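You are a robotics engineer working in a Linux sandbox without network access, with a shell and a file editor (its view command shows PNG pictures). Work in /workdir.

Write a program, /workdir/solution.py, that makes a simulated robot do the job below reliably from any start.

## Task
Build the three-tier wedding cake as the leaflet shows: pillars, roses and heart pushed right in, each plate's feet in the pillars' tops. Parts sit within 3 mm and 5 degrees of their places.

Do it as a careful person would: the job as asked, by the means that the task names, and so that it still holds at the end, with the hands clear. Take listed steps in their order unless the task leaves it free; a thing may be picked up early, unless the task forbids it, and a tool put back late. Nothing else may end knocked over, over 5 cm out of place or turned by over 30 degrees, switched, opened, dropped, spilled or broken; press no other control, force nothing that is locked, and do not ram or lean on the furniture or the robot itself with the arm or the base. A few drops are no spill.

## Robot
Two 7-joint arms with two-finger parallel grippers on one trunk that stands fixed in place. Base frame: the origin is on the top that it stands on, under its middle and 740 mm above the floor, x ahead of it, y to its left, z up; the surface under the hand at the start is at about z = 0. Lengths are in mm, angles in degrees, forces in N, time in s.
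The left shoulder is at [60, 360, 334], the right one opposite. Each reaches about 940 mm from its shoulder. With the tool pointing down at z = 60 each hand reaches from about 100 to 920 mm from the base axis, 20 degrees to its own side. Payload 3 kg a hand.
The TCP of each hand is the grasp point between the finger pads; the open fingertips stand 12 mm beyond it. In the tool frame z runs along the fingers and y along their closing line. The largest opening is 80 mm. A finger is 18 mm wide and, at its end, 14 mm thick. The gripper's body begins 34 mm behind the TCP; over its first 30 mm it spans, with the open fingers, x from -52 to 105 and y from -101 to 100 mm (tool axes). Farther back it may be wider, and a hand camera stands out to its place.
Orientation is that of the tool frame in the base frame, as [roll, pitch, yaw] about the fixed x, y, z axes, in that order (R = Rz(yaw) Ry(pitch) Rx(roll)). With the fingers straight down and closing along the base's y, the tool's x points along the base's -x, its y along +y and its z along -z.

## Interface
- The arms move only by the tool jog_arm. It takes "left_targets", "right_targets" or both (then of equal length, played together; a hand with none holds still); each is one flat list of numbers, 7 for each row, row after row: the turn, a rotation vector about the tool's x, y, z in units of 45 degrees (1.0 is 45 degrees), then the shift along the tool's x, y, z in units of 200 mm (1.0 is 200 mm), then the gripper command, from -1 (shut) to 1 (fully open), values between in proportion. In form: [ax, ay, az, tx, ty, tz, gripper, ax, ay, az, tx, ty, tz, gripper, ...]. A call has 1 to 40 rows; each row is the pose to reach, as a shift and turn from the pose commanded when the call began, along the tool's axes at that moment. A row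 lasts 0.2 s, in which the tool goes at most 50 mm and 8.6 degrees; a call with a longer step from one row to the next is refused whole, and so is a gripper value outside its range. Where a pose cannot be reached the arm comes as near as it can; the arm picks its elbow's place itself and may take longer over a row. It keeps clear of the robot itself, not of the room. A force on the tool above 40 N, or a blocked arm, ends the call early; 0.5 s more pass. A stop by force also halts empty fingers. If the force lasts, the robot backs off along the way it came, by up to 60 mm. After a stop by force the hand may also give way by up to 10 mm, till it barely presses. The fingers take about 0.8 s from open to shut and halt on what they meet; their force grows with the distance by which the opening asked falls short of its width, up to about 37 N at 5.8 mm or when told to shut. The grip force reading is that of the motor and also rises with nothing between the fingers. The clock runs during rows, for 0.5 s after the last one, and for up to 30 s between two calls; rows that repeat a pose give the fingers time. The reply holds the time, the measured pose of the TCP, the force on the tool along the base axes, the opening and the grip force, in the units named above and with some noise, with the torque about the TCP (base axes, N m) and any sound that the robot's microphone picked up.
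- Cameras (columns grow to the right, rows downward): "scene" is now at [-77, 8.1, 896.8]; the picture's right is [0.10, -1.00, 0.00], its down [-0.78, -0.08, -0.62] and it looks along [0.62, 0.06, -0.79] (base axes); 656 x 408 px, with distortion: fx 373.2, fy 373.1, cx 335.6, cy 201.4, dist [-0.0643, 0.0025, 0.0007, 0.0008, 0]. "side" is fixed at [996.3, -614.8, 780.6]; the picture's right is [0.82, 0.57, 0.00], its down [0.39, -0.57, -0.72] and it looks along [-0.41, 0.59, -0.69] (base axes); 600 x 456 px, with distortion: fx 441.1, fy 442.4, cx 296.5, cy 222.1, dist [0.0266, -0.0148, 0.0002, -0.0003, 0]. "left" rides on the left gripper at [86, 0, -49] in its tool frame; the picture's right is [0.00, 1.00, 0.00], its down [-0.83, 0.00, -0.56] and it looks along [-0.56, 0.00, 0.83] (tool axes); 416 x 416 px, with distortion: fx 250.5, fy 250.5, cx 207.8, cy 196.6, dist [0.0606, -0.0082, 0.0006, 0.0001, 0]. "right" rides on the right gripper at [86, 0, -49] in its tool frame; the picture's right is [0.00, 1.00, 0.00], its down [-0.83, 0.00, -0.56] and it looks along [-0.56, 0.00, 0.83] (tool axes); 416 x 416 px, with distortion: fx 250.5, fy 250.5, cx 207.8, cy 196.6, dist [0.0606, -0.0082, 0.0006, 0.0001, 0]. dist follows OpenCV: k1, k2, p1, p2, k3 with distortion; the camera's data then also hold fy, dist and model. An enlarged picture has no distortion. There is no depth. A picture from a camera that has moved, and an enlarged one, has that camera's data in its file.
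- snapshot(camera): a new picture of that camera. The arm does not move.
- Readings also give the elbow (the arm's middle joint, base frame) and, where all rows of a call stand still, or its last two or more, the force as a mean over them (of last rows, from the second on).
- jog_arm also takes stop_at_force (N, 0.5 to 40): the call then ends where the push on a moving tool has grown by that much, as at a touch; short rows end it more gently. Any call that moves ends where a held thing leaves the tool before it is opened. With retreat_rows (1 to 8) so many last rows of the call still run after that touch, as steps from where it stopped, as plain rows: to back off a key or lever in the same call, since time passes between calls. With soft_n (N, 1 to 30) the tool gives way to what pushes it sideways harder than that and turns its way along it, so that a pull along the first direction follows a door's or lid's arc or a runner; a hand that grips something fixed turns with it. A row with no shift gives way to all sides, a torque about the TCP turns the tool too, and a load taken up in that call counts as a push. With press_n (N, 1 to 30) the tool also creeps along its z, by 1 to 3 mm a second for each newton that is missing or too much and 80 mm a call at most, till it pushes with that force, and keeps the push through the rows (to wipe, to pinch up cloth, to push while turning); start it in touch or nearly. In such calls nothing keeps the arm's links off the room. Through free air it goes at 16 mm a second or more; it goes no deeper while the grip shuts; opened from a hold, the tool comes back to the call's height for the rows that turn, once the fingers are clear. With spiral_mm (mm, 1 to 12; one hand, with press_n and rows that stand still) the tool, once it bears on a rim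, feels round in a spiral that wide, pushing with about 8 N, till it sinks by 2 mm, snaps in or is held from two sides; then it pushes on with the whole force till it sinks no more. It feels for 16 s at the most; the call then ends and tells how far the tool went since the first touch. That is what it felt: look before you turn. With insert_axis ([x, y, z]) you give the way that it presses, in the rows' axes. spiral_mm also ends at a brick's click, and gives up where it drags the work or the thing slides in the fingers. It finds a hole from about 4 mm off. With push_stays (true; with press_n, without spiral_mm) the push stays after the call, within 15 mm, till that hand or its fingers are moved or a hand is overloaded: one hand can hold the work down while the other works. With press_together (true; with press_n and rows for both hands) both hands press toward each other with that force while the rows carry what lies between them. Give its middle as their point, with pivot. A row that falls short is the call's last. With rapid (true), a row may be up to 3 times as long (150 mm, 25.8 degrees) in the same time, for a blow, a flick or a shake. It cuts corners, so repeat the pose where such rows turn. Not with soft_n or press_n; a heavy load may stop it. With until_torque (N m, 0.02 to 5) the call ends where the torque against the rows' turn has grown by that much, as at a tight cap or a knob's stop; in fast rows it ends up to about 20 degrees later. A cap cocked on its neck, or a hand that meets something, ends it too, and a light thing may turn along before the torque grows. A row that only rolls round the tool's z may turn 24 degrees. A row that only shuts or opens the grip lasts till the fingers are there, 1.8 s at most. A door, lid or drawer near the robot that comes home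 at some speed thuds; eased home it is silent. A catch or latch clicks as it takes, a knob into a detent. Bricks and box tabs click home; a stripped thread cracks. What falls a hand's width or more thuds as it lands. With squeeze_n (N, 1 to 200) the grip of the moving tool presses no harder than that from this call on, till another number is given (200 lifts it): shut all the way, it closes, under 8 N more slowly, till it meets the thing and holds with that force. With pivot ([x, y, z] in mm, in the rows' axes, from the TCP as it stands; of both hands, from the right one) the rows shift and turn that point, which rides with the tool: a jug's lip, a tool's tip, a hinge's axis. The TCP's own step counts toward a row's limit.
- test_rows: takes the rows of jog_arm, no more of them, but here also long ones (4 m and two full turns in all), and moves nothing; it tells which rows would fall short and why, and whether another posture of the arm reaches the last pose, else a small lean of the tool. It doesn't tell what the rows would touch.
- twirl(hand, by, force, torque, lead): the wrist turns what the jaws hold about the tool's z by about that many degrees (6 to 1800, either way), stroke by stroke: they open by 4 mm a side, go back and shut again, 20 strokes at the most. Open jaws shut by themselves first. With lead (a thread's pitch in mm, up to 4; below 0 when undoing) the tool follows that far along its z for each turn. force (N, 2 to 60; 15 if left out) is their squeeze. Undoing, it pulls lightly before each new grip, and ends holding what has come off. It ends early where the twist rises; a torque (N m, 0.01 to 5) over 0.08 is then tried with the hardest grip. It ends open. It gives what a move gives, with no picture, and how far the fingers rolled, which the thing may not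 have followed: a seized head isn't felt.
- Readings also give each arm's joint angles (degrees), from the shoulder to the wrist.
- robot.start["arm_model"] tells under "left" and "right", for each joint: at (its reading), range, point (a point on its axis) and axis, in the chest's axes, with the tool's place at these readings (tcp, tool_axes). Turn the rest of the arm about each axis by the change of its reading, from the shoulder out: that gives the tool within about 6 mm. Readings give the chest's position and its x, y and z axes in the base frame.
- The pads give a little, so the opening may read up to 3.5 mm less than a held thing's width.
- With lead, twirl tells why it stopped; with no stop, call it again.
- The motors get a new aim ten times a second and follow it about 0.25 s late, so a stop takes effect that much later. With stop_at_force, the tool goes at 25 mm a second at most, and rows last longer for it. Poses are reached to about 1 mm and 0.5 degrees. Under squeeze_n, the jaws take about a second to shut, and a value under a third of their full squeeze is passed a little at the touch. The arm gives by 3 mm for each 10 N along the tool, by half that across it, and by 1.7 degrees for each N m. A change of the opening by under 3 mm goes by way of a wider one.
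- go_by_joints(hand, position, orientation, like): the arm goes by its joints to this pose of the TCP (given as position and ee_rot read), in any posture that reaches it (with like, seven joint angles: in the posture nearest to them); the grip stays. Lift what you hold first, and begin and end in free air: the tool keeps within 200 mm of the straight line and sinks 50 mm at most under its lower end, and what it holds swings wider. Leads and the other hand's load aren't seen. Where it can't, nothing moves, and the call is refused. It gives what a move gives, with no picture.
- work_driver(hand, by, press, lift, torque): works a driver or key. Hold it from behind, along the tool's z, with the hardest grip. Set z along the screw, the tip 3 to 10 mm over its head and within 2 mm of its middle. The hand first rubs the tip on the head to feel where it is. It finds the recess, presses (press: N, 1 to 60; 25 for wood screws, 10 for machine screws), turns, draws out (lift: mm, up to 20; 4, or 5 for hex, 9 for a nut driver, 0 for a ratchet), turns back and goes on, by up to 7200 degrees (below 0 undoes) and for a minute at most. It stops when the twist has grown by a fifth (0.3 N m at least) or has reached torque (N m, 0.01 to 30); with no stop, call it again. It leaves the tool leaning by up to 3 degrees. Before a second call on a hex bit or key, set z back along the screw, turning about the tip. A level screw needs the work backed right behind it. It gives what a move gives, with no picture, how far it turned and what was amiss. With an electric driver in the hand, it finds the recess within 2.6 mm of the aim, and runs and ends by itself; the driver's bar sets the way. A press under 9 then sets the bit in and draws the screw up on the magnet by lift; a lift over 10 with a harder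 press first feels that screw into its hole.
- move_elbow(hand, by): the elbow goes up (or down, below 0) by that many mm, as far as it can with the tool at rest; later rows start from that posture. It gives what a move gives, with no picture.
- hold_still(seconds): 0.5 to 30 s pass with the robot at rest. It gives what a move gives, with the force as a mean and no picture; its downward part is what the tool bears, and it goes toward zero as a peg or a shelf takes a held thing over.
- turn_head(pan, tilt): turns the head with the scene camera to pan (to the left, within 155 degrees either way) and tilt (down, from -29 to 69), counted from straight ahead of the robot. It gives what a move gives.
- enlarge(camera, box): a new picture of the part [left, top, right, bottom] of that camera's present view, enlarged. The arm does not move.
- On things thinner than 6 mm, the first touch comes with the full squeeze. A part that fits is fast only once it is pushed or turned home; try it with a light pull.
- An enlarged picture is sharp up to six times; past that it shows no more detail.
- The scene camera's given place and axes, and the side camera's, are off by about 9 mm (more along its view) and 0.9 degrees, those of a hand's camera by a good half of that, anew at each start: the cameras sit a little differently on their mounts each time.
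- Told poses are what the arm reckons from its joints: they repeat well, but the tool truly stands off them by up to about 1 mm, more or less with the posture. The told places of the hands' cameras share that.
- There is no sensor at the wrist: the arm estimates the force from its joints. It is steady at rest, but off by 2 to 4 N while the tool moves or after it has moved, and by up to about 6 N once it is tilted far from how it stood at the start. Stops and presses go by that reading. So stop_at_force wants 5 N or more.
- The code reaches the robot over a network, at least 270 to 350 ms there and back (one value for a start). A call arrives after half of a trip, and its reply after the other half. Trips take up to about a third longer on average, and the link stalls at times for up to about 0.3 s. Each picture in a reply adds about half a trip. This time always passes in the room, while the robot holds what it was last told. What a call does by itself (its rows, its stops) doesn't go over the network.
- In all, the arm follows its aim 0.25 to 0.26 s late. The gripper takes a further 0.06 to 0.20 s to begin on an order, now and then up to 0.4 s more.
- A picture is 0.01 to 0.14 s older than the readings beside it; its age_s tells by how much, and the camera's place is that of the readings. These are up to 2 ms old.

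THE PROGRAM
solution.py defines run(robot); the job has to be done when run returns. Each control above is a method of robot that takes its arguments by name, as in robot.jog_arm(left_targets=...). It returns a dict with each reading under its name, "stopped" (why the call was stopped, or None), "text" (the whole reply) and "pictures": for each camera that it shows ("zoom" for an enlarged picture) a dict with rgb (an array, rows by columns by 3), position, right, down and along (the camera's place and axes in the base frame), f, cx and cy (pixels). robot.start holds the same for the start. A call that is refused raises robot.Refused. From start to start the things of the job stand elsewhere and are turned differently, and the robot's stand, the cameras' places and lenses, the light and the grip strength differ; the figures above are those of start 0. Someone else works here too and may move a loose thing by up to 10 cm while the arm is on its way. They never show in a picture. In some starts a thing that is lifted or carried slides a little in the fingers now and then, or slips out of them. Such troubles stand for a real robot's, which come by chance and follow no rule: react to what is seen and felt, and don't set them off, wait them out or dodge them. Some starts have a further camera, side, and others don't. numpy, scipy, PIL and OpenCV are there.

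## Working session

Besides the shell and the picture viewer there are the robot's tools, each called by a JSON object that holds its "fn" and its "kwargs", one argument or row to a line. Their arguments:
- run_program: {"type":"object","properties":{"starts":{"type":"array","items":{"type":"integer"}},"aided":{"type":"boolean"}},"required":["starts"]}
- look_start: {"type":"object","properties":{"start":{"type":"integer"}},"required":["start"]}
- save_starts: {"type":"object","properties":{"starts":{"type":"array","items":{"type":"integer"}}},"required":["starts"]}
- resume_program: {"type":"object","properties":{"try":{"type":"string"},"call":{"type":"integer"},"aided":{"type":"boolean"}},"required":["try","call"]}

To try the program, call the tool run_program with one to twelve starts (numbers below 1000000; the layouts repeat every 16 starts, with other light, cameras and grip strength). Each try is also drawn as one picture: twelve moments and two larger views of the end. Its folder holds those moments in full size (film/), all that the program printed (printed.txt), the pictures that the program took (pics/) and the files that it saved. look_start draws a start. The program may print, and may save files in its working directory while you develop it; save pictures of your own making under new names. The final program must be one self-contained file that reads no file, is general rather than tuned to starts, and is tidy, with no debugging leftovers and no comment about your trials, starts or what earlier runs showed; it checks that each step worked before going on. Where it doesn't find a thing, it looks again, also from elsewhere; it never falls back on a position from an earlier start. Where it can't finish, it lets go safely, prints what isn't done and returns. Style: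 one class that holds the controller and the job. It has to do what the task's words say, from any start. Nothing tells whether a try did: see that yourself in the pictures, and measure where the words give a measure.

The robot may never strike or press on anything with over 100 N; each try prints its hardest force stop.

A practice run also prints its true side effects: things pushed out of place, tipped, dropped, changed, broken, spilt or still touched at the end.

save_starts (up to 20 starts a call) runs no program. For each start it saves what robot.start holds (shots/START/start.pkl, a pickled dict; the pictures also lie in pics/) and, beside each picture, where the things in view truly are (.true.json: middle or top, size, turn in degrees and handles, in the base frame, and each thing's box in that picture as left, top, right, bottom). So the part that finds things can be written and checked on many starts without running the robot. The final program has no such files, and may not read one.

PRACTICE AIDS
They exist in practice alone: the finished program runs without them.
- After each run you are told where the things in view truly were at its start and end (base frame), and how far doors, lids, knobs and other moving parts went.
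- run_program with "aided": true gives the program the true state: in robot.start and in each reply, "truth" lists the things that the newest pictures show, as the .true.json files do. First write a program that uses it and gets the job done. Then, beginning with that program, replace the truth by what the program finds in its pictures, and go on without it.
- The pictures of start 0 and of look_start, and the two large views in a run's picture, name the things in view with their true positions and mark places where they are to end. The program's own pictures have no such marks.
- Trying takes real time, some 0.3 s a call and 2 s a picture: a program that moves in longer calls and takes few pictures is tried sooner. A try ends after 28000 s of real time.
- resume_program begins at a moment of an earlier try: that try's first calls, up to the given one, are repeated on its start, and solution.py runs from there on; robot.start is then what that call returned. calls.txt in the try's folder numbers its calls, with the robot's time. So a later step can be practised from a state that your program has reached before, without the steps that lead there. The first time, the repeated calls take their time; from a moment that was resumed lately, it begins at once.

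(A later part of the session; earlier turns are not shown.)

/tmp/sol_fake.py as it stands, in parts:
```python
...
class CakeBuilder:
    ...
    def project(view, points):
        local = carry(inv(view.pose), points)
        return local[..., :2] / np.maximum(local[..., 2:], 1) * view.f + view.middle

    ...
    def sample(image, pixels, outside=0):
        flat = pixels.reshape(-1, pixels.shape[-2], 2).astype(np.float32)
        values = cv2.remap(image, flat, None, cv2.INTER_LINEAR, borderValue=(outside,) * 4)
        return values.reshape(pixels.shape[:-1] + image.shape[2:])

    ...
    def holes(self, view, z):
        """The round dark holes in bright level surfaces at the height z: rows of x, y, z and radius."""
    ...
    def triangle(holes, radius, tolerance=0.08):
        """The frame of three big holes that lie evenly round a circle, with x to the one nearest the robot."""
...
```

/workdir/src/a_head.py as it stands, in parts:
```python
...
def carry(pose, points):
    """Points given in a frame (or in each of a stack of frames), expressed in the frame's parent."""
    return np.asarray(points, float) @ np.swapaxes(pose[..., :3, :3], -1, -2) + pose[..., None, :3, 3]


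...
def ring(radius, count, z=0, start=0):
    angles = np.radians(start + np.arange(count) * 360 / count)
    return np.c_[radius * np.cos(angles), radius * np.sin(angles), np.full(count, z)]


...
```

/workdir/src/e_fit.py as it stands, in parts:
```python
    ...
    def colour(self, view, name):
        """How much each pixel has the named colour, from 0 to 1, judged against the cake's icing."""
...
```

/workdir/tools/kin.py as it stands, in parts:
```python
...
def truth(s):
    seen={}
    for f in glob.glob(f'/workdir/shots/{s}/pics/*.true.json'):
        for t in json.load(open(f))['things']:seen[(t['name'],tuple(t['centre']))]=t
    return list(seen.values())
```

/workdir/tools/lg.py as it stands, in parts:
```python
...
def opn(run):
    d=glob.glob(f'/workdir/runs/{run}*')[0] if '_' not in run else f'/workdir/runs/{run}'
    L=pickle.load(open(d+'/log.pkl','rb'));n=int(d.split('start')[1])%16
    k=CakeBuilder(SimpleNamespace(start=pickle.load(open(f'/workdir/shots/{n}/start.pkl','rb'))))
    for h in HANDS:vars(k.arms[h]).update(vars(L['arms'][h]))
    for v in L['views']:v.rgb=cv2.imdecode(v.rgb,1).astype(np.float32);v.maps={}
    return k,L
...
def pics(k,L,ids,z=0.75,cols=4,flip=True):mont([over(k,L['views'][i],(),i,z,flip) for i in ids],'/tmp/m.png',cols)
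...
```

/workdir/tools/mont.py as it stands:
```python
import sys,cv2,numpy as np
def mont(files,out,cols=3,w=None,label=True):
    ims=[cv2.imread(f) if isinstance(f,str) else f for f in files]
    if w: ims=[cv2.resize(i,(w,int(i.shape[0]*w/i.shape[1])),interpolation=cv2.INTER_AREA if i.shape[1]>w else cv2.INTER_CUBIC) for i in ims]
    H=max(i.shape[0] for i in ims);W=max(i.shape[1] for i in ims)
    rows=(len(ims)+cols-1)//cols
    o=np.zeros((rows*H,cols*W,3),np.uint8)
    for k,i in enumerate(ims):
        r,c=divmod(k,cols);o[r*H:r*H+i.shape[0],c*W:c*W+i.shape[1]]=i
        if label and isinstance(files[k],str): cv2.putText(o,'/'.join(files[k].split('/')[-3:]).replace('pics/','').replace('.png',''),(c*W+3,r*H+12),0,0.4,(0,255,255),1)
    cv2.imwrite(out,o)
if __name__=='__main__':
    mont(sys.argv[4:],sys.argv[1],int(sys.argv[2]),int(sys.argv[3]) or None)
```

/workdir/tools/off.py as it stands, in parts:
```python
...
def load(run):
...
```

```bash
cd /workdir && cat src/g_pegs.py src/i_job.py src/z_run.py
```

```text
    # ---------------------------------------------------------------- taking up and putting down

    def approach(self, hand, thing, grip):
        """The option of taking a thing with a grip: from afar, from near, into the grip and up."""
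        hold = thing.pose @ grip.tool
        path = [moved(hold @ frame((0, 0, -back)), rise * UP)
                for back, rise in ((45, 75), (45, 0), (20, 0), (0, 0), (0, thing.kind.peg + 25))]
        slope = 180 - tilt(hold)
        return SimpleNamespace(path=path, grip=grip, gap=grip.opening, slope=slope,
                               cost=grip.cost + 0.4 * slope + self.effort(hand, hold))

    def approaches(self, hand, thing):
        options = [self.approach(hand, thing, grip) for grip in thing.kind.grips if (thing.pose @ grip.tool)[2, 2] < -0.5]
        return self.plan(hand, options, self.obstacles(thing))

    def holds(self, hand):
        width = self.arms[hand].load.grip.width
        return 0.6 * width < self.gap(hand) < width + 9

    def take(self, hand, thing, option):
        """Goes for a thing, looking at it twice on the way, grips it and lifts it."""
        arm, sort, grip, views = self.arms[hand], thing.kind, option.grip, []
        arm.gap = grip.opening
        self.go(hand, option)
        for stage in (1, 2):
            views.append(self.photo(hand, self.centre(sort, thing.pose), 1.2 * sort.length + 40))
            self.refit(thing, views)
            option = next(self.plan(hand, [self.approach(hand, thing, grip)], self.obstacles(thing)), None)
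            if option is None:
                raise Setback(f"there is no room to take the {sort.name} this way")
            self.ease(hand, option.path[stage])
        reached = self.ease(hand, option.path[3], step=4, stop_at_force=7)
        if reached:
            self.grip(hand, 0, sort.squeeze)
        arm.load = SimpleNamespace(kind=sort, grasp=inv(grip.tool), grip=grip, origin=thing.pose, failures=0)
        if not reached or not self.holds(hand):
            self.let_go(hand)
            self.forget(thing)
            raise Setback(f"the fingers missed the {sort.name}")
        self.forget(thing)
        if not self.jog({hand: [moved(arm.aim, (sort.peg + 25) * UP)]}, stop_at_force=12) or not self.holds(hand):
            raise Setback(f"the {sort.name} did not come up in the fingers")

    def let_go(self, hand, back=60):
        """Opens the fingers and draws them back."""
        arm = self.arms[hand]
        opening, arm.load = arm.load.grip.opening, None
        self.grip(hand, opening)
        self.jog({hand: [arm.aim @ frame((0, 0, -back))]}, step=20)

    def free_spots(self):
        """Places on the bare table with room round them, the roomiest first."""
        spots = lattice(range(440, 800, 30), range(-500, 560, 30), [0])
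        room = np.min([distance(solid, spots + 20 * UP) for solid in self.obstacles()[1:]], 0)
        bare = [max(self.sample(self.colour(view, "table"), self.project(view, spot + ring(70, 12))).mean()
                    for view in self.overviews.values()) > 0.9 for spot in spots]
        order = np.argsort(norm(spots - (600, 0, 0), axis=1) / 8 - np.minimum(room, 130))
        return spots[order][np.array(bare)[order] & (room[order] > 70)]

    def set_down(self, hand):
        """Puts what a hand holds on the bare table; a peg part so that it can be taken up well, if that can be."""
        arm, tolls, choice = self.arms[hand], {}, None
        sort, spots = arm.load.kind, self.free_spots()
        spots = spots[np.argsort(SIDE[hand] * spots[:, 1] < 0, kind="stable")][:15:3]
        stances = [stance for stance in sort.stances if carry(stance, sort.bulk[:, :3])[:, 2].min() < 3]
        for spot, stance in product(spots, stances[::-1][::4] + stances[:1]):
            pose, options = moved(stance, spot - self.centre(sort, stance) * (1, 1, 0)), []
            for spin in SPINS if sort.round else (0, 180):
                hold = moved(pose, 1.5 * UP) @ frame(yaw=spin) @ inv(arm.load.grasp)
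                if hold[2, 2] < -0.6:
                    options.append(SimpleNamespace(path=[moved(hold, 80 * UP), moved(hold, 20 * UP), hold], pose=pose,
                                                   cost=180 - tilt(hold) + self.effort(hand, hold)))
            option = next(self.plan(hand, options, self.obstacles(), gap=arm.load.grip.opening), None)
            choice = choice or option
            if option and (not sort.peg or self.choose_grip(SimpleNamespace(kind=sort, pose=pose), tolls)):
                choice = option
                break
        if choice is None:
            raise Setback(f"there is no room to put the {sort.name} down")
        self.go(hand, choice)
        self.move(hand, choice.path[1])
        self.ease(hand, choice.path[2], step=3, stop_at_force=6)
        self.let_go(hand)
        self.add(sort, choice.pose)

    def stroke(self, part, pose, step, side):
        """A hand and its option for dragging a part that lies at a pose by one step, under the shut fingertips.

        side is the share of the step across the part, which rolls that way at half the fingers' speed.
        """
        leans = [frame()] + [frame((0, 0, 0), yaw, lean) @ frame(yaw=-yaw) for lean in (9, 22) for yaw in range(0, 360, 45)]
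        for hand in self.nearer_first(pose[:3, 3]):
            options = []
            for height, lean, yaw in product((part.kind.peg + 2, part.kind.length - 5), leans, range(0, 360, 20)):
                spot = carry(pose, [height * UP])[0] - side / 2
                start = moved(lean @ frame(yaw=yaw) @ DOWN, spot) @ frame((0, 0, -25))
                path = [moved(start, shift) for shift in (50 * UP, 10 * UP, 0, step + side, step + side + 50 * UP)]
                options.append(SimpleNamespace(path=path, gap=0, cost=2 * tilt(lean) + self.effort(hand, start)))
            for option in self.plan(hand, options, self.obstacles(part), spare=8):
                return hand, option
        return None

    def drag(self, part, way):
        """Drags a lying part along a level vector, or the first part of it. Returns whether the hands can."""
        axis, strokes = part.pose[:3, 2] * (1, 1, 0), []
        side = way - (way @ axis) * axis
        count = 1 + int(max(norm(side) / 12, norm(way) / 55))
        for number in range(count):
            strokes.append(self.stroke(part, moved(part.pose, way * number / count), way / count, side / count))
            if strokes[-1] is None:
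                return False
        for hand, option in strokes[:3]:
            arm, (_, near, start, end, _) = self.arms[hand], option.path
            arm.gap = 0
            self.go(hand, option)
            self.ease(hand, near)
            self.ease(hand, start, step=2, stop_at_force=6)
            self.jog({hand: [arm.aim] * 4 + [moved(arm.aim, (end - start)[:3, 3])]}, step=2, press_n=6)
            self.jog({hand: [moved(arm.aim, 50 * UP)]}, step=15, rest=2)
            arm.aim, part.pose = self.tool(hand), moved(part.pose, way / count)
        self.study(part)
        return True

    def elbow_room(self, part):
        """The most room that a hand would have round it in taking a part; -1 if it cannot."""
        return max([option.room for hand in HANDS for option in islice(self.approaches(hand, part), 5)], default=-1)

    def shift(self, part):
        """Lays an awkward part out in the open, or drags it toward where it can be gripped. Returns whether it could."""
        for hand in self.nearer_first(part.pose[:3, 3]):
            for option in self.approaches(hand, part):
                self.take(hand, part, option)
                self.set_down(hand)
                return True
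        start, solids, ways = part.pose, self.obstacles(part)[1:], []
        for length, turn in product((22, 34, 65, 100, 140), range(0, 360, 45)) if tilt(start) > 45 else []:
            way = carry(frame(yaw=heading(start[:3, 2]) + turn), [(length, 0, 0)])[0]
            rooms = [self.clearance(part.kind.bulk, solids, moved(start, way * share)) for share in (0, 0.15, 0.4, 0.7, 1)]
            if min(rooms) > min(rooms[0], 0) - 2 and distance(TABLE_TOP, [self.centre(part.kind, start) + way])[0] < -45:
                part.pose = moved(start, way)
                room, part.pose = self.elbow_room(part), start
                if room > 2:
                    ways.append((length - 15 * room, way))
        return any(self.drag(part, way) for _, way in sorted(ways, key=lambda entry: entry[0]))

    def make_room(self):
        """Moves the parts that lie where the arms could not get at them past the finished cake."""
        for _ in range(8):
            self.survey()
            cake, fixtures = self.having(BOTTOM)[0].pose, self.fixtures
            self.fixtures = fixtures + [drum(cake, 97, 0, 30), drum(cake, 80, 0, 165)]
            parts = [part for part in self.things if part.kind.peg and not part.placed and tilt(part.pose) > 45
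                     and norm((part.pose - cake)[:2, 3]) < 280 and self.elbow_room(part) < 4]
            self.fixtures = fixtures
            if not any(map(self.shift, parts)):
                break

    # ---------------------------------------------------------------- roses, pillars and the heart

    def insertions(self, hand, sort, grasp, gap):
        """Yields the ways to bring a part that is held like this into one of its free holes.

        A part that is held from above takes the farthest hole, which leaves the near ones for a leaning hand.
        """
        tier, options = self.having(sort.tier)[0], []
        filled = [carry(inv(tier.pose) @ thing.pose, [sort.peg * UP])[0] for thing in self.having(sort) if thing.placed]
        free = [socket for socket in sort.seats if all(norm(socket - other) > 10 for other in filled)]
        free.sort(key=lambda socket: -norm(carry(tier.pose, [socket]) - self.arms[hand].points[1]))
        for (rank, socket), spin in product(enumerate(free), SPINS if sort.round else (90, 270)):
            seat = frame(socket - sort.peg * UP, spin)
            home = tier.pose @ seat @ inv(grasp)
            path = [moved(home, (sort.peg + HOVER) * UP), home, home @ frame((0, 0, -60))]
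            options.append(SimpleNamespace(path=path, seat=seat, cost=self.effort(hand, home) + 30 * rank * (tilt(home) > 160)))
        return self.plan(hand, options, self.obstacles(), gap=gap)

    def choose_grip(self, part, tolls):
        """The best hand and approach for taking a part and then putting it in; tolls keeps what the latter costs."""
        least, choice = np.inf, None
        for hand in self.nearer_first(part.pose[:3, 3]):
            for option in self.approaches(hand, part):
                grip, key = option.grip, (hand, option.grip.family)
                if option.cost > least - 25:
                    break
                if key not in tolls:
                    way = grip.family and next(self.insertions(hand, part.kind, inv(grip.tool), grip.opening), None)
                    tolls[key] = way.cost if way else np.inf
                if option.cost + tolls[key] < least:
                    least, choice = option.cost + tolls[key], (hand, option)
        return choice

    def fetch(self, sort):
        """Takes up a part so that it can be put in; one that lies too awkwardly is first laid out in the open."""
        for _ in range(6):
            parts, tolls = self.loose(sort), {}
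            for part in parts:
                choice = self.choose_grip(part, tolls)
                if choice:
                    return self.take(choice[0], part, choice[1])
            if not any(map(self.shift, parts)):
                self.forget(parts[0])
                break
        raise Setback(f"the {sort.name} cannot be reached")

    def post_lookout(self, hand, work, point, tier, slants, turns=range(0, 360, 15)):
        """Takes a hand to its work, and the other's camera to where it sees a point there across this one's sight."""
        other, closing = OTHER[hand], heading(work.path[0][:3, 1])
        sight = self.obstacles(tier) + self.arm_solids(hand, work.way[0], pad=0)
        options = self.viewpoints(other, point, slants, (330, 400), sight, closing + np.array(turns), near=12)
        for option in options:
            option.cost += 0.02 * wrap(option.yaw - closing, 180) ** 2
        busy = [solid for joints in work.way[::2] + work.way[-1:] for solid in self.arm_solids(hand, joints, pad=35)]
        option = next(self.plan(other, options, self.obstacles() + busy, spare=20), None)
        if option is not None:
            self.go(other, option)
        self.go(hand, work)
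        posted = option is not None and apart(self.tool(other), option.path[0])[0] < 10
        return [hand, other] if posted else [hand]

    def hole_offset(self, view, tier, near):
        """How far from their known places a tier's holes appear in a picture, going mostly by the one near a point."""
        grey = np.log(cv2.GaussianBlur(view.rgb.mean(2), (0, 0), 0.7) + 10)
        shifts, offsets, weights = lattice(*[np.linspace(-6.5, 6.5, 45)] * 2, [0]), [], []
        for socket, bore in zip(carry(tier.pose, tier.kind.sockets), tier.kind.bores):
            inner, outer = (self.sample(grey, self.project(view, socket + shifts[:, None] + ring(bore + side, 32)))
                            for side in (-0.7, 0.7))
            rim = np.clip((outer - inner) / 0.3, -1, 1).mean(1)
            if rim.max() > 0.75:
                offsets.append(shifts[rim > rim.max() - 0.12].mean(0))
                weights.append((20 + norm(socket - near)) ** -2)
        return np.average(offsets, 0, weights) if offsets else None

    def shift_cake(self, motion):
        for thing in self.things:
            if thing.placed:
                thing.pose = motion @ thing.pose

    def gauge(self, hand, views):
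        """Measures how the load sits in the fingers, which squash it a little if it is cake."""
        load, tool = self.arms[hand].load, self.tool(hand)
        if not self.holds(hand):
            raise Setback(f"the {load.kind.name} slipped out of the fingers")
        squash = 1 if load.kind.peg else (self.gap(hand) + 1.5) / (2 * load.kind.radius)
        expected = tool @ np.diag([1, squash, 1, 1]) @ load.grasp
        for spread in (2.5, 0.7, 2.5, 1.5, 5, 1.5), (6, 1, 8, 2, 20, 2):
            pose, mark = self.fit(load.kind, expected, views, spread, self.clutter(), tool, rounds=14)
            if mark > 0.15:
                load.grasp = inv(tool) @ pose @ inv(expected) @ tool @ load.grasp
                return
        raise Setback(f"the {load.kind.name} cannot be made out in the fingers")

    def insert(self, hand):
        """Lines the held part up with a hole by sight, pushes it right in, lets go and checks that it sits."""
        load = self.arms[hand].load
        sort, tier = load.kind, self.having(load.kind.tier)[0]
        work = next(self.insertions(hand, sort, load.grasp, load.grip.opening), None)
        if work is None:
            raise Setback(f"the {sort.name} cannot be put in as it is held")
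        hole = carry(tier.pose @ work.seat, [sort.peg * UP])[0]
        eyes, offsets = self.post_lookout(hand, work, hole, tier, (62, 52, 70)), {}

        def pictures(height):
            views = [self.photo(eye, hole + (height + sort.length) * 0.4 * UP, sort.length + height + 50) for eye in eyes]
            for view in views:
                offset = self.hole_offset(view, tier, hole)
                offsets[view.hand] = offsets.get(view.hand) if offset is None else offset
            if all(offset is None for offset in offsets.values()):
                self.find_cake(tier)
            own = np.zeros(3) if offsets[hand] is None else offsets[hand]
            for view in views[1:]:
                view.pose = moved(view.pose, 0 if offsets[view.hand] is None else own - offsets[view.hand])
            return views, moved(tier.pose @ work.seat, own)

        def tool_at(height):
            place = spun(seat, (self.tool(hand) @ load.grasp)[:3, 0]) if sort.round else seat
            return moved(place, (sort.peg + height) * UP) @ inv(load.grasp)

        height = HOVER
        for _ in range(6):
            views, seat = pictures(height)
            self.gauge(hand, views)
            shift, angle = apart(self.tool(hand) @ load.grasp, tool_at(height) @ load.grasp)
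            if angle > 10:
                raise Setback(f"the {sort.name} turned in the fingers")
            if height < HOVER and shift < 1.5 and angle < 3:
                depths = np.r_[4, 2:-9:-1.5, -12:4 - sort.peg:-4, np.array([3.5, 2, 0.7, -0.5]) - sort.peg]
                self.ease(hand, *map(tool_at, depths), stop_at_force=6)
                if self.tool(hand)[2, 3] < tool_at(3 - sort.peg)[2, 3]:
                    break
                self.move(hand, moved(self.arms[hand].aim, (tool_at(9) - self.tool(hand))[2, 3] * UP), step=10)
            else:
                self.ease(hand, tool_at(9), step=10, rest=2)
            height = 9
        else:
            raise Setback(f"the {sort.name} does not go into its hole")
        self.let_go(hand)
        views = pictures(-sort.peg)[0] if tier.kind is BOTTOM else [self.photo(eye, hole, 2 * sort.length) for eye in eyes]
        pose, mark = self.fit(sort, seat, views, (1, 1, 4, 1, 1, 0 if sort.round else 4), self.clutter())
        shift, angle = apart(pose, seat)
        if mark < 0.15 or shift > 2.5 or angle > 4.5:
            if mark > 0.15:
                self.add(sort, frame(pose[:3, 3], heading(pose[:3, 0]))).studied = True
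            raise Setback(f"the {sort.name} does not sit in its place")
        self.add(sort, tier.pose @ work.seat, placed=True)

    def find_cake(self, tier):
        raise Setback("the cake's holes were not seen")

    def mount_part(self, sort):
        if not self.carriers(sort):
            self.fetch(sort)
        self.insert(self.carriers(sort)[0])

    # ---------------------------------------------------------------- the job

    def recover(self):
        """After a setback: empty fingers are opened, and a load that keeps giving trouble is put down."""
        for hand, arm in self.arms.items():
            if np.greater(apart(self.tool(hand), arm.aim), (6, 3)).any():
                arm.aim = self.tool(hand)
            if arm.load is not None:
                arm.load.failures += 1
                if not self.holds(hand):
                    self.let_go(hand, back=0)
                elif arm.load.failures > 3:
                    self.set_down(hand)

    def persist(self, step, *arguments, tries=10):
        """Runs a step until it works, or raises its last setback."""
        for attempt in range(tries):
            try:
                if attempt:
                    self.recover()
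                return step(*arguments)
            except (Setback, self.robot.Refused) as trouble:
                print(f"Setback: {trouble}")
                reason = str(trouble)
        raise Setback(reason)

    def withdraw(self, hand):
        if self.arms[hand].load is not None:
            self.set_down(hand)
        self.park(hand)

    def clear_hands(self):
        for hand in HANDS:
            try:
                self.persist(self.withdraw, hand, tries=3)
            except Setback as trouble:
                print(f"The {hand} hand is not clear: {trouble}")

    def build(self):
        steps = [(self.mount_part, ROSE), (self.mount_part, TALL), (self.mount_middle, MIDDLE),
                 (self.mount_part, SHORT), (self.mount_top, TOP), (self.mount_part, HEART)]
        try:
            self.persist(self.orient, tries=3)
            try:
                self.persist(self.make_room, tries=4)
            except Setback:
                self.clear_hands()
            for step, sort in steps:
                while sum(thing.placed for thing in self.having(sort)) < sort.count:
                    self.persist(step, sort)
        except Setback as trouble:
            print(f"Giving up: {trouble}")
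        self.clear_hands()
        undone = [sort.name for _, sort in steps if sum(thing.placed for thing in self.having(sort)) < sort.count]
        print("Not done: " + ", ".join(undone) if undone else "The cake is built.")


def run(robot):
    CakeBuilder(robot).build()
```

```bash
cd /workdir && cat tools/dev.py tools/lg.py tools/sub.py tools/sum.sh tools/mkresume.py tools/carry.py; nproc; free -g
```

```text
# ---- development logging only
import pickle,time,traceback,sys,resource,base64,copy
np.set_printoptions(suppress=True,linewidth=220,precision=2)
def run(robot):
    if 'RESUME' in globals():
        S=pickle.loads(base64.b64decode(RESUME));CakeBuilder.describe_arm=lambda s,h:S['arms'][h]
    k=CakeBuilder(robot)
    if 'RESUME' in globals():
        for nm,p,pl in S['things']:k.add([s for s in KINDS if s.name==nm][0],p,pl).studied=True
        for h,a in k.arms.items():a.aim=S['aims'][h] if S['aims'] else k.tool(h);a.gap=min(80,round(k.gap(h)));a.load=None
        for v in S['overviews']:v.rgb=cv2.imdecode(v.rgb,1).astype(np.float32);v.maps={}
        k.overviews=dict(enumerate(S['overviews']));k.fixtures=S['fixtures'];k.orient=lambda:None
    log=dict(views=[],fits=[],events=[]);t0=time.time();out=open('trace.txt','w')
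    def say(*a):
        out.write('%.0f/%.0f #%d '%(k.reading['time_s'],time.time()-t0,n[0])+' '.join('%.2f'%x if isinstance(x,(float,np.floating)) else str(x) for x in a)+'\n');out.flush()
    n=[0];last=[None];k.say=say
    def P(p):return '%s t%.1f y%.1f'%(p[:3,3].round(1),tilt(p),heading(p[:3,0]) if tilt(p)<45 or tilt(p)>135 else heading(p[:3,2]))
    def wrapm(name,after=None,before=None):
        f=getattr(k,name)
        def g(*a,**kw):
            if before:before(*a,**kw)
            r=f(*a,**kw)
            if after:after(r,*a,**kw)
            return r
        setattr(k,name,g)
    def idx(v):return getattr(v,'n',-1)
    def dump():
        for v in log['views']:k.rectify(v)
        arms={h:SimpleNamespace(**{**vars(a),'load':None}) for h,a in k.arms.items()}
        pickle.dump(dict(log,arms=arms,things=[(t.kind.name,t.pose,t.placed) for t in k.things]),open('log.pkl','wb'))
    def a_call(r,c,**kw):
        n[0]+=1
        if c=='enlarge':
            last[0]=r.get('truth');return
        if c=='test_rows':say('  test_rows',{a:b for a,b in r.items() if a!='pictures'});return
        for h in HANDS:
            if h+'_targets' in kw or kw.get('hand')==h:
                say('  .',c[:3],h[0],len(kw.get(h+'_targets',[]))//7,P(k.tool(h)),'lag',np.array(apart(k.tool(h),k.arms[h].aim)),'F',np.array(r[h+'_wrist_force']).round(1),'gap',r[h+'_finger_gap'],r[h+'_finger_force'],('STOP '+r['stopped'][:200]) if r['stopped'] else '')
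        if 'sound' in r['text'].lower():say('   SOUND',[l for l in r['text'].split('\n') if 'sound' in l.lower()])
    wrapm('call',a_call)
    def a_photo(v,*a,**kw):
        v.stack=[f.name for f in traceback.extract_stack() if f.name not in('g','a_photo','run','<listcomp>')][-4:];v.tools={h:k.tool(h) for h in HANDS};v.things=[(t.kind.name,t.pose.copy(),t.placed) for t in k.things];v.call=n[0];v.truth=k.truth=last[0];v.n=len(log['views']);v.aims={h:a.aim for h,a in k.arms.items()};v.fixtures=list(k.fixtures);v.over=[idx(w) for w in k.overviews.values()];w=copy.copy(v);w.maps={};w.rgb=cv2.imencode('.png',v.rgb.astype(np.uint8))[1];log['views'].append(w);v.n%25==0 and dump();say('  photo',len(log['views'])-1,v.hand,v.stack[-3:])
    wrapm('photo',a_photo)
    def a_fit(r,sort,pose,views,spread,*a,**kw):
        who=[f.name for f in traceback.extract_stack() if f.name not in('g','a_fit','<listcomp>')][-1]
        if who=='search':return
        log['fits'].append(dict(who=who,sort=sort.name,start=pose,pose=r[0],q=r[1],views=[idx(v) for v in views],spread=spread,vp=[v.pose.copy() for v in views]))
        if who!='take_stock' or len(log['views'])-1==idx(views[0]) and views[0].f>260:say(' fit',len(log['fits'])-1,who,sort.name,log['fits'][-1]['views'],'q',r[1],P(r[0]),'d',(r[0]-pose)[:3,3].round(1),'a%.1f'%apart(r[0],pose)[1])
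    wrapm('fit',a_fit)
    wrapm('add',lambda r,*a,**kw:say('ADD',r.kind.name,P(r.pose),'placed' if r.placed else ''))
    wrapm('hole_offset',lambda r,v,*a:say(' offset',v.hand,r))
    wrapm('measure',lambda r,t,v:say(' measure',v.hand,None if r is None else P(r)))
    wrapm('drag',before=lambda p,w:say('DRAG',P(p.pose),w))
    wrapm('stroke',lambda r,*a:say(' stroke',r and (r[0],P(r[1].path[2]),round(r[1].room))))
    wrapm('best_cradle',lambda r,t,*a:say('CRADLE',r and [(o.lean,wrap(o.side+heading(t.pose[:3,0])).round(),round(o.room),o.way[0].round()) for o in r.values()]))
    wrapm('sag',lambda r,h,p:say(' sag',h,r))
    wrapm('feet_show',lambda r,*a:say(' feet',float(r)))
    wrapm('locate',lambda r,t,*a:say(' located',P(t.pose)))
    wrapm('calibrate',lambda r,h,t:say('CAL',h,P(r),k.arms[h].skew[:3,3],k.arms[h].focus))
    wrapm('take',before=lambda h,t,o:say('TAKE',h,t.kind.name,P(t.pose),getattr(o.grip,'family',''),'slope',o.slope,'room',o.room))
    wrapm('post_lookout',lambda r,*a:say(' eyes',r),lambda h,w,*a:say('WORK',h,P(w.path[1]),'room',w.room))
    wrapm('set_down',before=lambda h:say('SET DOWN',h))
    wrapm('park',before=lambda h:say(' park',h))
    wrapm('recover',before=lambda:say('RECOVER'))
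    init=Setback.__init__
    Setback.__init__=lambda s,*a:(init(s,*a),say('SETBACK',*a))[0]
    try:
        DEV(k) if 'DEV' in globals() else k.build()
    except Exception:
        traceback.print_exc(file=sys.stdout)
    finally:
        dump();say('END','MB',resource.getrusage(resource.RUSAGE_SELF).ru_maxrss//1024,'cpu',time.process_time())
"""dev logs: from lg import *; k,L=opn('015_start6')"""
from off import *
SORT={s.name:s for s in KINDS}
def opn(run):
    d=glob.glob(f'/workdir/runs/{run}*')[0] if '_' not in run else f'/workdir/runs/{run}'
    L=pickle.load(open(d+'/log.pkl','rb'));n=int(d.split('start')[1])%16
    k=CakeBuilder(SimpleNamespace(start=pickle.load(open(f'/workdir/shots/{n}/start.pkl','rb'))))
    for h in HANDS:vars(k.arms[h]).update(vars(L['arms'][h]))
    for v in L['views']:v.rgb=cv2.imdecode(v.rgb,1).astype(np.float32);v.maps={}
    return k,L
def state(k,v):
    k.things=[]
    for n,p,pl in v.things:k.add(SORT[n],p,pl)
def over(k,v,items=(),label='',z=1.0,flip=False):
    im=cv2.resize(v.rgb.astype(np.uint8)[:,:,::-1],None,fx=z,fy=z,interpolation=cv2.INTER_AREA if z<1 else cv2.INTER_CUBIC)
    for sort,pose in items:
        p,n=k.outline(v,sort,pose,[])
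        for x,y in (k.project(v,carry(pose,p))+0.5)*z-0.5 if len(p) else []:im[int(round(y)),int(round(x))]=(0,255,0)
    if flip:im=im[::-1,::-1].copy()
    cv2.putText(im,str(label),(4,14),0,0.45,(0,255,255));return im
def pics(k,L,ids,z=0.75,cols=4,flip=True):mont([over(k,L['views'][i],(),i,z,flip) for i in ids],'/tmp/m.png',cols)
def fits(k,L,ids,z=1.0,cols=4):
    ims=[]
    for i in ids:
        f=L['fits'][i]
        for j,vp in zip(f['views'],f['vp']):
            v=L['views'][j];v.pose=vp;ims.append(over(k,v,[(SORT[f['sort']],f['pose'])],'f%d v%d q%.2f'%(i,j,f['q']),z,True))
    mont(ims,'/tmp/m.png',cols)
def sub(f,a,b):
    f=f if '/' in f else __import__('glob').glob(f'/workdir/src/{f}_*.py')[0]
    s=open(f).read();assert s.count(a)==1,(f,a,s.count(a));open(f,'w').write(s.replace(a,b))
#!/bin/bash
# short digest of dev runs: sum.sh 019
for d in /workdir/runs/$1*; do echo "== $d"; grep -v photo $d/trace.txt | grep 'SETBACK\|STOP\|SOUND\|END\|SET DOWN\|sag\|feet\|soft\|located\|CAL' | sed 's/np.float64//g' | cut -c1-${2:-130} | awk '/ sag /{printf "sag %s ",$5;next} / feet /{printf "feet %s ",$4;next} / CAL /{next} {print}'; done
"""mkresume.py RUN VIEW -> /tmp/resume.py (state at that picture, hands empty); then ./build.sh dev "/tmp/resume.py exp.py" and resume at the printed call"""
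import sys,pickle,base64,numpy as np
L=pickle.load(open(f'/workdir/runs/{sys.argv[1]}/log.pkl','rb'));v=L['views'][int(sys.argv[2])]
for a in L['arms'].values():a.camera=dict(a.camera,rgb=np.zeros((416,1),np.uint8))
ov=[L['views'][i] for i in getattr(v,'over',[])[:3] if i>=0]
S=dict(arms=L['arms'],things=v.things,aims=getattr(v,'aims',None),overviews=ov,fixtures=getattr(v,'fixtures',[]))
open('/tmp/resume.py','w').write('RESUME=%r\n'%base64.b64encode(pickle.dumps(S)).decode());print('call',v.call,v.stack,[(n,p) for n,_,p in v.things if p][-1:])
from lg import *
for r in sys.argv[1:]:
    L=pickle.load(open(f'/workdir/runs/{r}/log.pkl','rb'));tr=open(f'/workdir/runs/{r}/trace.txt').read().split('\n')
    s=[l.split()[0].split('/')[0]+':'+l.split()[-1] for l in tr if ' sag ' in l]
    V=[v for v in L['views'] if v.stack[-1]=='sag' or 'sag' in v.stack]
    print(r,[l.split('CRADLE')[1].replace('np.float64','')[:14] for l in tr if 'CRADLE' in l],s)
    print('    ',[(t['centre'][2],t['tilt']) for v in V for t in v.truth or [] if 'middle' in t['name']])
2
               total        used        free      shared  buff/cache   available
Mem:               3           0           3           0           0           3
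Swap:              0           0           0
```

```bash
cd /workdir && export PYTHONPATH=$PYTHONPATH:tools && cat tools/off.py && head -30 runs/021_start111/trace.txt | cut -c1-200 && python3 -c "
from lg import *
k,L=opn('021_start111');pics(k,L,[0,1,2,3],0.7,4,False)"
```

```text
"""offline access to logged views"""
import sys,pickle,glob,numpy as np,cv2,time
from types import SimpleNamespace
sys.path.insert(0,'/workdir/tools')
from mont import mont
np.set_printoptions(suppress=True,linewidth=200,precision=2)
src=''.join(open(f).read() for f in sorted(glob.glob('/workdir/src/[a-y]_*.py')))
exec(src)
CakeBuilder.note=lambda s,*a:None
def load(run):
    L=pickle.load(open(f'/workdir/runs/{run}/log.pkl','rb'));n=int(run.split('start')[1])%16
    k=CakeBuilder(SimpleNamespace(start=pickle.load(open(f'/workdir/shots/{n}/start.pkl','rb'))))
    for h in HANDS:vars(k.arms[h]).update(vars(L['arms'][h]))
    for v in L['views']:v.rgb=v.rgb.astype(np.float32);v.maps={}
    for v in L['views']:
        if not hasattr(v,'grippers'):v.grippers=k.gripper_solids(moved(v.tool,k.arms[v.hand].bias*(v.tag in('survey','leaf','cal'))),80)
    if hasattr(L['arms']['left'],'tint'):
      for h in HANDS:
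        c=np.concatenate([k.sample(v.rgb,k.project(v,np.r_[ring(25,24,88),ring(65,24,88,7)]+[615,k.unproject(v,np.array([[208,208.]]),88)[0,1],0])) for v in L['views'] if v.hand==h and v.tag=='cal'])
        k.arms[h].icing=np.log(c[c.max(1)<=min(245,np.median(c.max(1)))]+4).mean(0)
    import kin
    return k,L['views'],kin.truth(n)
RUNS=['013_start14','014_start0','014_start24','014_start20','014_start26']

def draw(k,v,items,z=1.5):
    im=cv2.resize(v.rgb.astype(np.uint8)[:,:,::-1],None,fx=z,fy=z,interpolation=cv2.INTER_CUBIC)
    for sort,pose,label,solids in items:
        p,n=k.outline(v,sort,pose,solids)
        if len(p)==0:continue
        u=(k.project(v,carry(pose,p))+0.5)*z-0.5
        for x,y in u:im[int(round(y)),int(round(x))]=(0,255,0) if z<2 else (255,0,255)
        if label:cv2.putText(im,label,tuple(u.max(0).astype(int)),0,0.4,(0,255,255))
    return im
KN={'bottom':BOTTOM,'middle':MIDDLE,'top cake':TOP,'white':TALL,'gold':SHORT,'rose':ROSE,'heart':HEART,'pillar block':PILLAR_BLOCK,'flower block':FLOWER_BLOCK,'leaflet':LEAFLET}
def err(sort,pose,T):
    key=[a for a,b in KN.items() if b is sort][0];C=np.concatenate(sort.pieces);c=carry(pose,[(C.min(0)+C.max(0))/2])[0]
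    if sort is LEAFLET:c=pose[:3,3]
    e=[(norm((c-t['centre'])[:2]),c-t['centre'],t) for t in T if key in t['name']]
    return min(e,key=lambda x:x[0])[1:] if e else (np.full(3,np.nan),{'tilt':-1,'yaw':0})
4/3 #1   . jog r 15 [ 651.5 -227.6  390.7] t145.9 y120.1 lag [0.22 0.3 ] F [1.2 0.5 2.1] gap 80.00 0.00 
4/5 #2   photo 0 right ['orient', 'scan', 'look']
8/9 #3   . jog l 12 [641.4 338.  392. ] t145.5 y-119.9 lag [0.76 0.22] F [-1.3 -1.8 -1.4] gap 80.00 0.10 
8/11 #4   photo 1 left ['orient', 'scan', 'look']
17/20 #5   . jog r 40 [ 486.  -289.3  417.2] t173.6 y-72.9 lag [0.1  0.28] F [0.6 0.4 1. ] gap 80.00 0.10 
19/22 #6   . jog r 4 [ 474.4 -294.9  416.7] t170.7 y-60.2 lag [0.74 0.34] F [ 0.8 -0.7 -0.2] gap 80.00 0.00 
19/23 #7   photo 2 right ['orient', 'scan', 'look']
19/25 #8   photo 3 right ['orient', 'scan', 'take_stock']
19/25 #8  fit 0 take_stock bottom tier [3] q 0.27 [628.6 130.2  88. ] t0.0 y180.0 d [ 0.3 -0.8  0. ] a0.0
28/34 #9   . jog l 39 [682.3 108.3 332.4] t145.6 y29.9 lag [0.61 0.16] F [-2.   2.2  2.5] gap 80.00 0.10 
28/36 #10   photo 4 left ['orient', 'scan', 'look']
32/39 #11   . jog l 9 [437.8  92.1 332.3] t145.7 y59.9 lag [0.68 0.07] F [-1.9 -0.4  0.4] gap 80.00 0.10 
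32/40 #12   photo 5 left ['orient', 'scan', 'look']
32/40 #12  park left
39/46 #13   . jog l 29 [339.5 530.4 419.8] t179.9 y-179.7 lag [0.67 0.32] F [-2.  -2.6  0.1] gap 80.00 0.00 
42/50 #14   . jog r 13 [681.9 -67.8 331. ] t145.5 y-29.9 lag [0.72 0.19] F [ 1.  -0.5  0. ] gap 80.00 0.10 
42/51 #15   photo 6 right ['orient', 'scan', 'look']
46/54 #16   . jog r 9 [437.9 -53.  330.5] t145.6 y-59.8 lag [0.79 0.29] F [-0.2 -0.4  0.8] gap 80.00 0.10 
46/56 #17   photo 7 right ['orient', 'scan', 'look']
51/61 #18   . jog l 19 [698.1 342.9 331.2] t145.7 y60.0 lag [0.74 0.06] F [-2.   0.6  0.3] gap 80.00 0.10 
51/63 #19   photo 8 left ['orient', 'scan', 'look']
54/66 #20   . jog l 10 [459.4 336.4 331.4] t145.9 y90.0 lag [0.58 0.27] F [-1.9  0.4  0.6] gap 80.00 0.00 
54/67 #21   photo 9 left ['orient', 'scan', 'look']
58/71 #22   . jog r 10 [ 698.4 -302.9  331.3] t145.7 y-60.3 lag [0.73 0.28] F [ 0.3  0.  -0.4] gap 80.00 0.00 
58/73 #23   photo 10 right ['orient', 'scan', 'look']
62/75 #24   . jog r 10 [ 459.5 -297.3  330.9] t145.6 y-90.1 lag [0.89 0.17] F [ 0.4 -0.2  1.2] gap 80.00 0.00 
62/77 #25   photo 11 right ['orient', 'scan', 'look']
65/79 #26   . jog l 8 [669.3 217.5 318.6] t170.8 y120.0 lag [0.57 0.15] F [-2.7  1.9 -1.2] gap 80.00 0.00 
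65/81 #27   photo 12 left ['orient', 'scan', 'look']
65/82 #28   photo 13 left ['orient', 'scan', 'take_stock']
```

View /tmp/m.png

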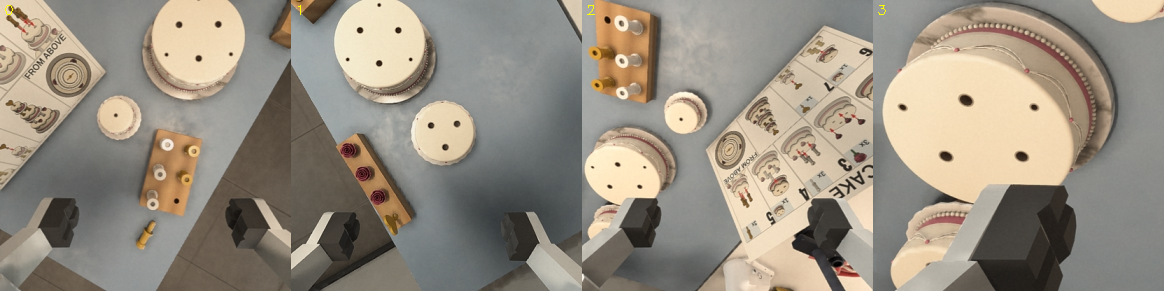

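```bash
cd /workdir && export PYTHONPATH=$PYTHONPATH:tools && python3 -c "
from lg import *
k,L=opn('021_start111');V=L['views']
ims=[]
for i in (0,1,4,5):
    v=V[i];m=k.colour(v,'pale');ims.append(cv2.resize(np.dstack([m*255]*3).astype(np.uint8),None,fx=.6,fy=.6))
    h=k.holes(v,88);p=k.triangle(h,48);print(i,h.round(1).tolist(),None if p is None else p[:3,3])
    if p is not None:
        c=k.sample(v.rgb,k.project(v,carry(p,ring(25,24))));print(c.mean(0))
mont(ims,'/tmp/m.png',4)
for r in ['021_start104','021_start110','021_start114','021_start117','021_start122','019_start1','019_start3','019_start14','019_start8','016_start0']:
    L=pickle.load(open(f'runs/{r}/log.pkl','rb'));print(r,[np.exp(a.icing).round() for a in L['arms'].values()])
"
```

```text
0 [[570.5, 58.2, 88.0, 7.8], [643.1, 101.5, 88.0, 7.8], [579.4, -11.1, 88.0, 4.7], [699.0, 59.6, 88.0, 4.7], [643.4, 16.7, 88.0, 7.8], [550.3, -178.8, 88.0, 4.6], [753.0, -222.6, 88.0, 5.2], [756.2, -273.5, 88.0, 6.4], [715.3, -305.1, 88.0, 5.3]] [618.99  58.8   88.  ]
[239.13 215.75 179.65]
1 [[583.8, -14.2, 88.0, 4.6], [647.2, 12.8, 88.0, 7.6], [575.3, 54.2, 88.0, 7.6], [702.0, 54.3, 88.0, 4.6], [583.6, 122.5, 88.0, 4.6], [647.0, 95.8, 88.0, 7.6], [566.4, 293.6, 88.0, 7.7], [616.8, 268.6, 88.0, 7.6], [613.4, 324.7, 88.0, 7.7]] [623.17  54.29  88.  ]
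[241.75 228.87 197.77]
4 [[597.3, 324.3, 88.0, 7.9], [600.8, 268.0, 88.0, 7.9], [550.4, 293.0, 88.0, 7.9], [688.2, 51.1, 88.0, 4.5], [633.5, 92.4, 88.0, 7.7], [633.7, 9.5, 88.0, 7.7], [570.3, 119.0, 88.0, 4.7], [562.0, 50.9, 88.0, 7.7], [570.5, -17.2, 88.0, 4.7], [663.9, -197.7, 88.0, 5.4]] [609.71  50.92  88.  ]
[172.01 154.94 129.74]
5 [[602.6, 321.4, 88.0, 7.9], [606.1, 265.0, 88.0, 7.9], [555.5, 290.1, 88.0, 7.9], [633.2, 89.0, 88.0, 7.6], [569.8, 115.7, 88.0, 4.4], [688.2, 47.7, 88.0, 4.6], [561.5, 47.5, 88.0, 7.5], [633.3, 6.2, 88.0, 7.6], [570.1, -20.6, 88.0, 4.6]] [609.35  47.59  88.  ]
[229.28 211.95 179.48]
021_start104 [array([157., 147., 135.], dtype=float32), array([199., 182., 169.], dtype=float32)]
021_start110 [array([149., 138., 124.], dtype=float32), array([143., 143., 133.], dtype=float32)]
021_start114 [array([158., 150., 131.], dtype=float32), array([175., 161., 139.], dtype=float32)]
021_start117 [array([153., 150., 140.], dtype=float32), array([175., 166., 152.], dtype=float32)]
021_start122 [array([138., 136., 122.], dtype=float32), array([153., 146., 128.], dtype=float32)]
019_start1 [array([162., 149., 133.], dtype=float32), array([173., 175., 165.], dtype=float32)]
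019_start3 [array([180., 174., 155.], dtype=float32), array([213., 198., 169.], dtype=float32)]
019_start14 [array([198., 186., 167.], dtype=float32), array([215., 208., 193.], dtype=float32)]
019_start8 [array([165., 159., 147.], dtype=float32), array([180., 168., 150.], dtype=float32)]
016_start0 [array([160., 152., 136.], dtype=float32), array([166., 162., 149.], dtype=float32)]
```

View /tmp/m.png

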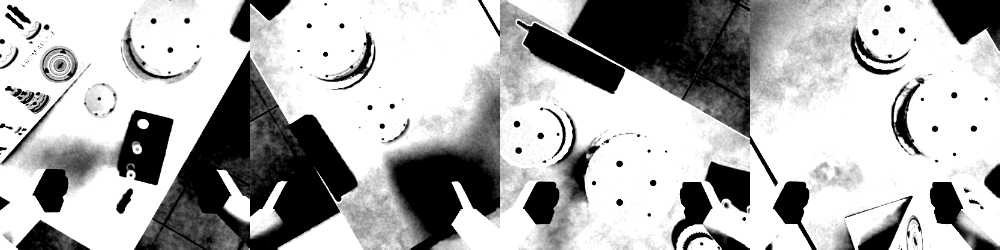

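```bash
cd /workdir && export PYTHONPATH=$PYTHONPATH:tools && cat /tmp/t15.py; cat tools/fake2.py | head -60; python3 -c "
import kin
for n in range(16):
    T=kin.truth(n);print(n,[(t['name'][:6],[int(x) for x in t['centre'][:2]],t.get('yaw')) for t in T if any(w in t['name'] for w in ('bottom','middle','top cake','block','leaflet'))])
"
```

```text
src=open('/workdir/tools/fake2.py').read().split('def DEV')[0]
exec(src)
N=int(sys.argv[1])
k=CakeBuilder(Fake(N,M))
for s,P in poses(truth(N)):
    if s not in [] and not(s is ROSE or s is TALL):k.add(s,P,s is BOTTOM)
if not k.having(LEAFLET):k.add(LEAFLET,frame((312,-283,0),-12))
C=k.having(BOTTOM)[0].pose
for r in ROSE_SEATS:k.add(ROSE,C@frame(r-22*UP),True)
for r in TALL_SEATS:k.add(TALL,C@frame(r-36*UP),True)
tier=k.having(MIDDLE)[0];start=tier.pose;seat=k.tier_seat(MIDDLE)
lifted, over = moved(start, (seat[2, 3] + HOVER - start[2, 3]) * UP), moved(seat, HOVER * UP)
raised, low, across = moved(start, 15 * UP), moved(seat, (FOOT + 1) * UP), glide(lifted, over)
stages = [(moved(start, 90 * UP), CLEAR), (moved(start, 40 * UP), CLEAR), (start, CLEAR), (start, SNUG)]
stages += [(pose, SNUG) for pose in [lifted] + across[5::6] + [over, low]]+ [(low, CLEAR), (moved(low, 90 * UP), CLEAR)]
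sol=k.obstacles(tier);pts=k.hand_points(60)

for lean in (24,19,14):
  for b in range(0,360,10):
    W=wrap(b+heading(start[:3,0]))
    if not -30<W<40:continue
    line_='%d world %4d '%(lean,W);ways=[]
    for h,side in zip(HANDS,(b,b+180)):
        path=[k.cradle(p,side,lean,o) for p,o in stages]
        cl=min((k.clearance(pts,k.solids(t),p),t.kind.name,i) for i,p in enumerate(path) for t in k.things if t is not tier);res=[];ws=[]
        for q in k.postures(h,path[0]):
            w=k.follow(h,path,q);res.append('nofollow' if not w else round(min(k.clearance(k.limbs(h,x),sol) for x in w)))
            if w:ws.append([w[int(i)] for i in np.linspace(0,len(w)-1,10)])
        line_+=' | %s cl %.0f %s %d %s'%(h[0],*cl,res);ways.append(ws)
    print(line_,[round(min(k.clearance(k.limbs("left", l), k.arm_solids("right", r, 0), enough=70) for l,r in zip(a,b_))) for a in ways[0] for b_ in ways[1]])
"""whole job on the kinematic stand-in with perception stubbed; usage: fake2.py N..."""
import sys,os,time,pickle,numpy as np
sys.path.insert(0,'/workdir/tools')
from fake import Fake
from kin import truth
M={};exec(open(os.environ.get('SOL','/workdir/solution.py')).read(),M);globals().update({k:v for k,v in M.items() if not k.startswith('__')})
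KN={'bottom':BOTTOM,'middle':MIDDLE,'top cake':TOP,'white':TALL,'gold':SHORT,'rose':ROSE,'heart':HEART,'pillar block':PILLAR_BLOCK,'flower block':FLOWER_BLOCK,'leaflet':LEAFLET}
def poses(T):
    out=[]
    for t in T:
        key=[a for a in KN if a in t['name']]
        if not key:continue
        s=KN[key[0]];c=np.array(t['centre'],float)
        if s.peg:P=frame(c,t['yaw'],0,t['tilt'] if t['tilt']>5 else 0)@frame((0,0,-t['size'][2]/2))
        elif s is LEAFLET:P=frame((*c[:2],0),t['yaw']-90)
        elif s.round:P=frame((*c[:2],s.top),t['yaw']+90)
        else:P=frame(c,t['yaw'])
        out.append((s,P))
    return out
def DEV(k):
    R=k.robot;T=poses(ALL.get(N) or truth(N))
    for s,P in T:k.add(s,P,s is BOTTOM).studied=True
    if k.missing(LEAFLET):k.add(LEAFLET,frame((300,-283,0)))
    if k.missing(BOTTOM):k.add(BOTTOM,frame((615,50,88),180),True)
    print(N,'unknown',[s.name for s in KINDS if k.missing(s)],end=' ')
    k.orient=lambda:None;k.scan=lambda *a:None;k.fit=lambda s,p,*a,**kw:(p,.8);k.quality=lambda *a:.8;k.hole_offset=lambda *a:np.zeros(3);k.measure=lambda t,v:t.pose
    k.holds=lambda h:True;k.sag=lambda *a:0;fs=iter([1,0]*9);k.feet_show=lambda *a:next(fs)
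    k.overviews={0:k.photo('left')};sample=k.sample;k.sample=lambda im,px,*a:np.ones(3)
    jog=R.jog_arm
    def j(**kw):
        r=jog(**kw)
        for h in HANDS:
            if k.arms[h].load:r[h+'_finger_gap']=k.arms[h].load.grip.width
        return r
    R.jog_arm=j;k.build()
M['DEV']=DEV
ALL=pickle.load(open('/workdir/tools/alltruth.pkl','rb')) if os.path.exists('/workdir/tools/alltruth.pkl') else {}
for N in map(int,sys.argv[1:]):
    os.makedirs(f'/tmp/f{N}',exist_ok=True);os.chdir(f'/tmp/f{N}');t=time.time();R=Fake(N,M);M['run'](R);print('  sim %.0f s, real %.0f s, calls %d'%(R.r['time_s'],time.time()-t,R.n))
0 [('middle', [502, 390], 110.0), ('top ca', [517, -131], 102.0), ('weddin', [293, -147], 86.0), ('bottom', [615, 100], 90.0), ('pillar', [752, -207], 82.0)]
1 [('middle', [520, 293], 89.0), ('top ca', [547, -233], 123.0), ('flower', [777, 365], 96.0), ('bottom', [615, 50], 90.0), ('weddin', [341, -340], 87.0)]
2 [('middle', [496, 309], 96.0), ('top ca', [524, -166], 97.0), ('pillar', [715, -203], 69.0), ('bottom', [615, 50], 90.0), ('weddin', [340, -152], 92.0)]
3 [('middle', [506, 318], 68.0), ('top ca', [545, -232], 62.0), ('pillar', [711, -223], 107.0), ('weddin', [347, -290], 93.0), ('bottom', [615, 50], 90.0)]
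4 [('middle', [519, 349], 124.0), ('top ca', [579, -197], 90.0), ('bottom', [615, 100], 90.0), ('weddin', [362, -259], 91.0)]
5 [('middle', [566, 319], 83.0), ('top ca', [588, -172], 82.0), ('bottom', [615, 50], 90.0), ('flower', [719, 361], 99.0)]
6 [('middle', [533, 310], 106.0), ('top ca', [534, -223], 86.0), ('bottom', [615, 50], 90.0), ('weddin', [295, -197], 99.0)]
7 [('middle', [485, 344], 117.0), ('top ca', [562, -177], 74.0), ('weddin', [319, -296], 90.0), ('flower', [748, 355], 109.0), ('bottom', [615, 50], 90.0)]
8 [('middle', [496, 347], 116.0), ('top ca', [513, -114], 81.0), ('pillar', [715, -158], 76.0), ('weddin', [288, -122], 89.0), ('bottom', [615, 100], 90.0)]
9 [('middle', [456, 402], 83.0), ('top ca', [542, -102], 93.0), ('bottom', [615, 150], 90.0), ('pillar', [694, -185], 93.0), ('weddin', [353, -82], 96.0)]
10 [('middle', [537, 271], 93.0), ('top ca', [581, -233], 95.0), ('weddin', [354, -341], 100.0), ('pillar', [754, -230], 95.0)]
11 [('middle', [516, 309], 68.0), ('top ca', [560, -247], 82.0), ('bottom', [615, 50], 90.0), ('pillar', [692, -261], 90.0)]
12 [('middle', [521, 244], 89.0), ('top ca', [577, -229], 105.0), ('weddin', [345, -254], 96.0), ('bottom', [615, 0], 90.0), ('flower', [757, 287], 103.0)]
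13 [('middle', [458, 263], 60.0), ('top ca', [575, -278], 100.0), ('flower', [732, 305], 90.0), ('bottom', [615, 0], 90.0), ('weddin', [335, -253], 100.0)]
14 [('middle', [551, 288], 108.0), ('top ca', [559, -233], 93.0), ('weddin', [331, -134], 104.0), ('pillar', [733, -209], 110.0)]
15 [('middle', [591, 292], 93.0), ('top ca', [545, -184], 76.0), ('bottom', [615, 50], 90.0), ('weddin', [312, -283], 78.0), ('flower', [798, 313], 93.0)]
```

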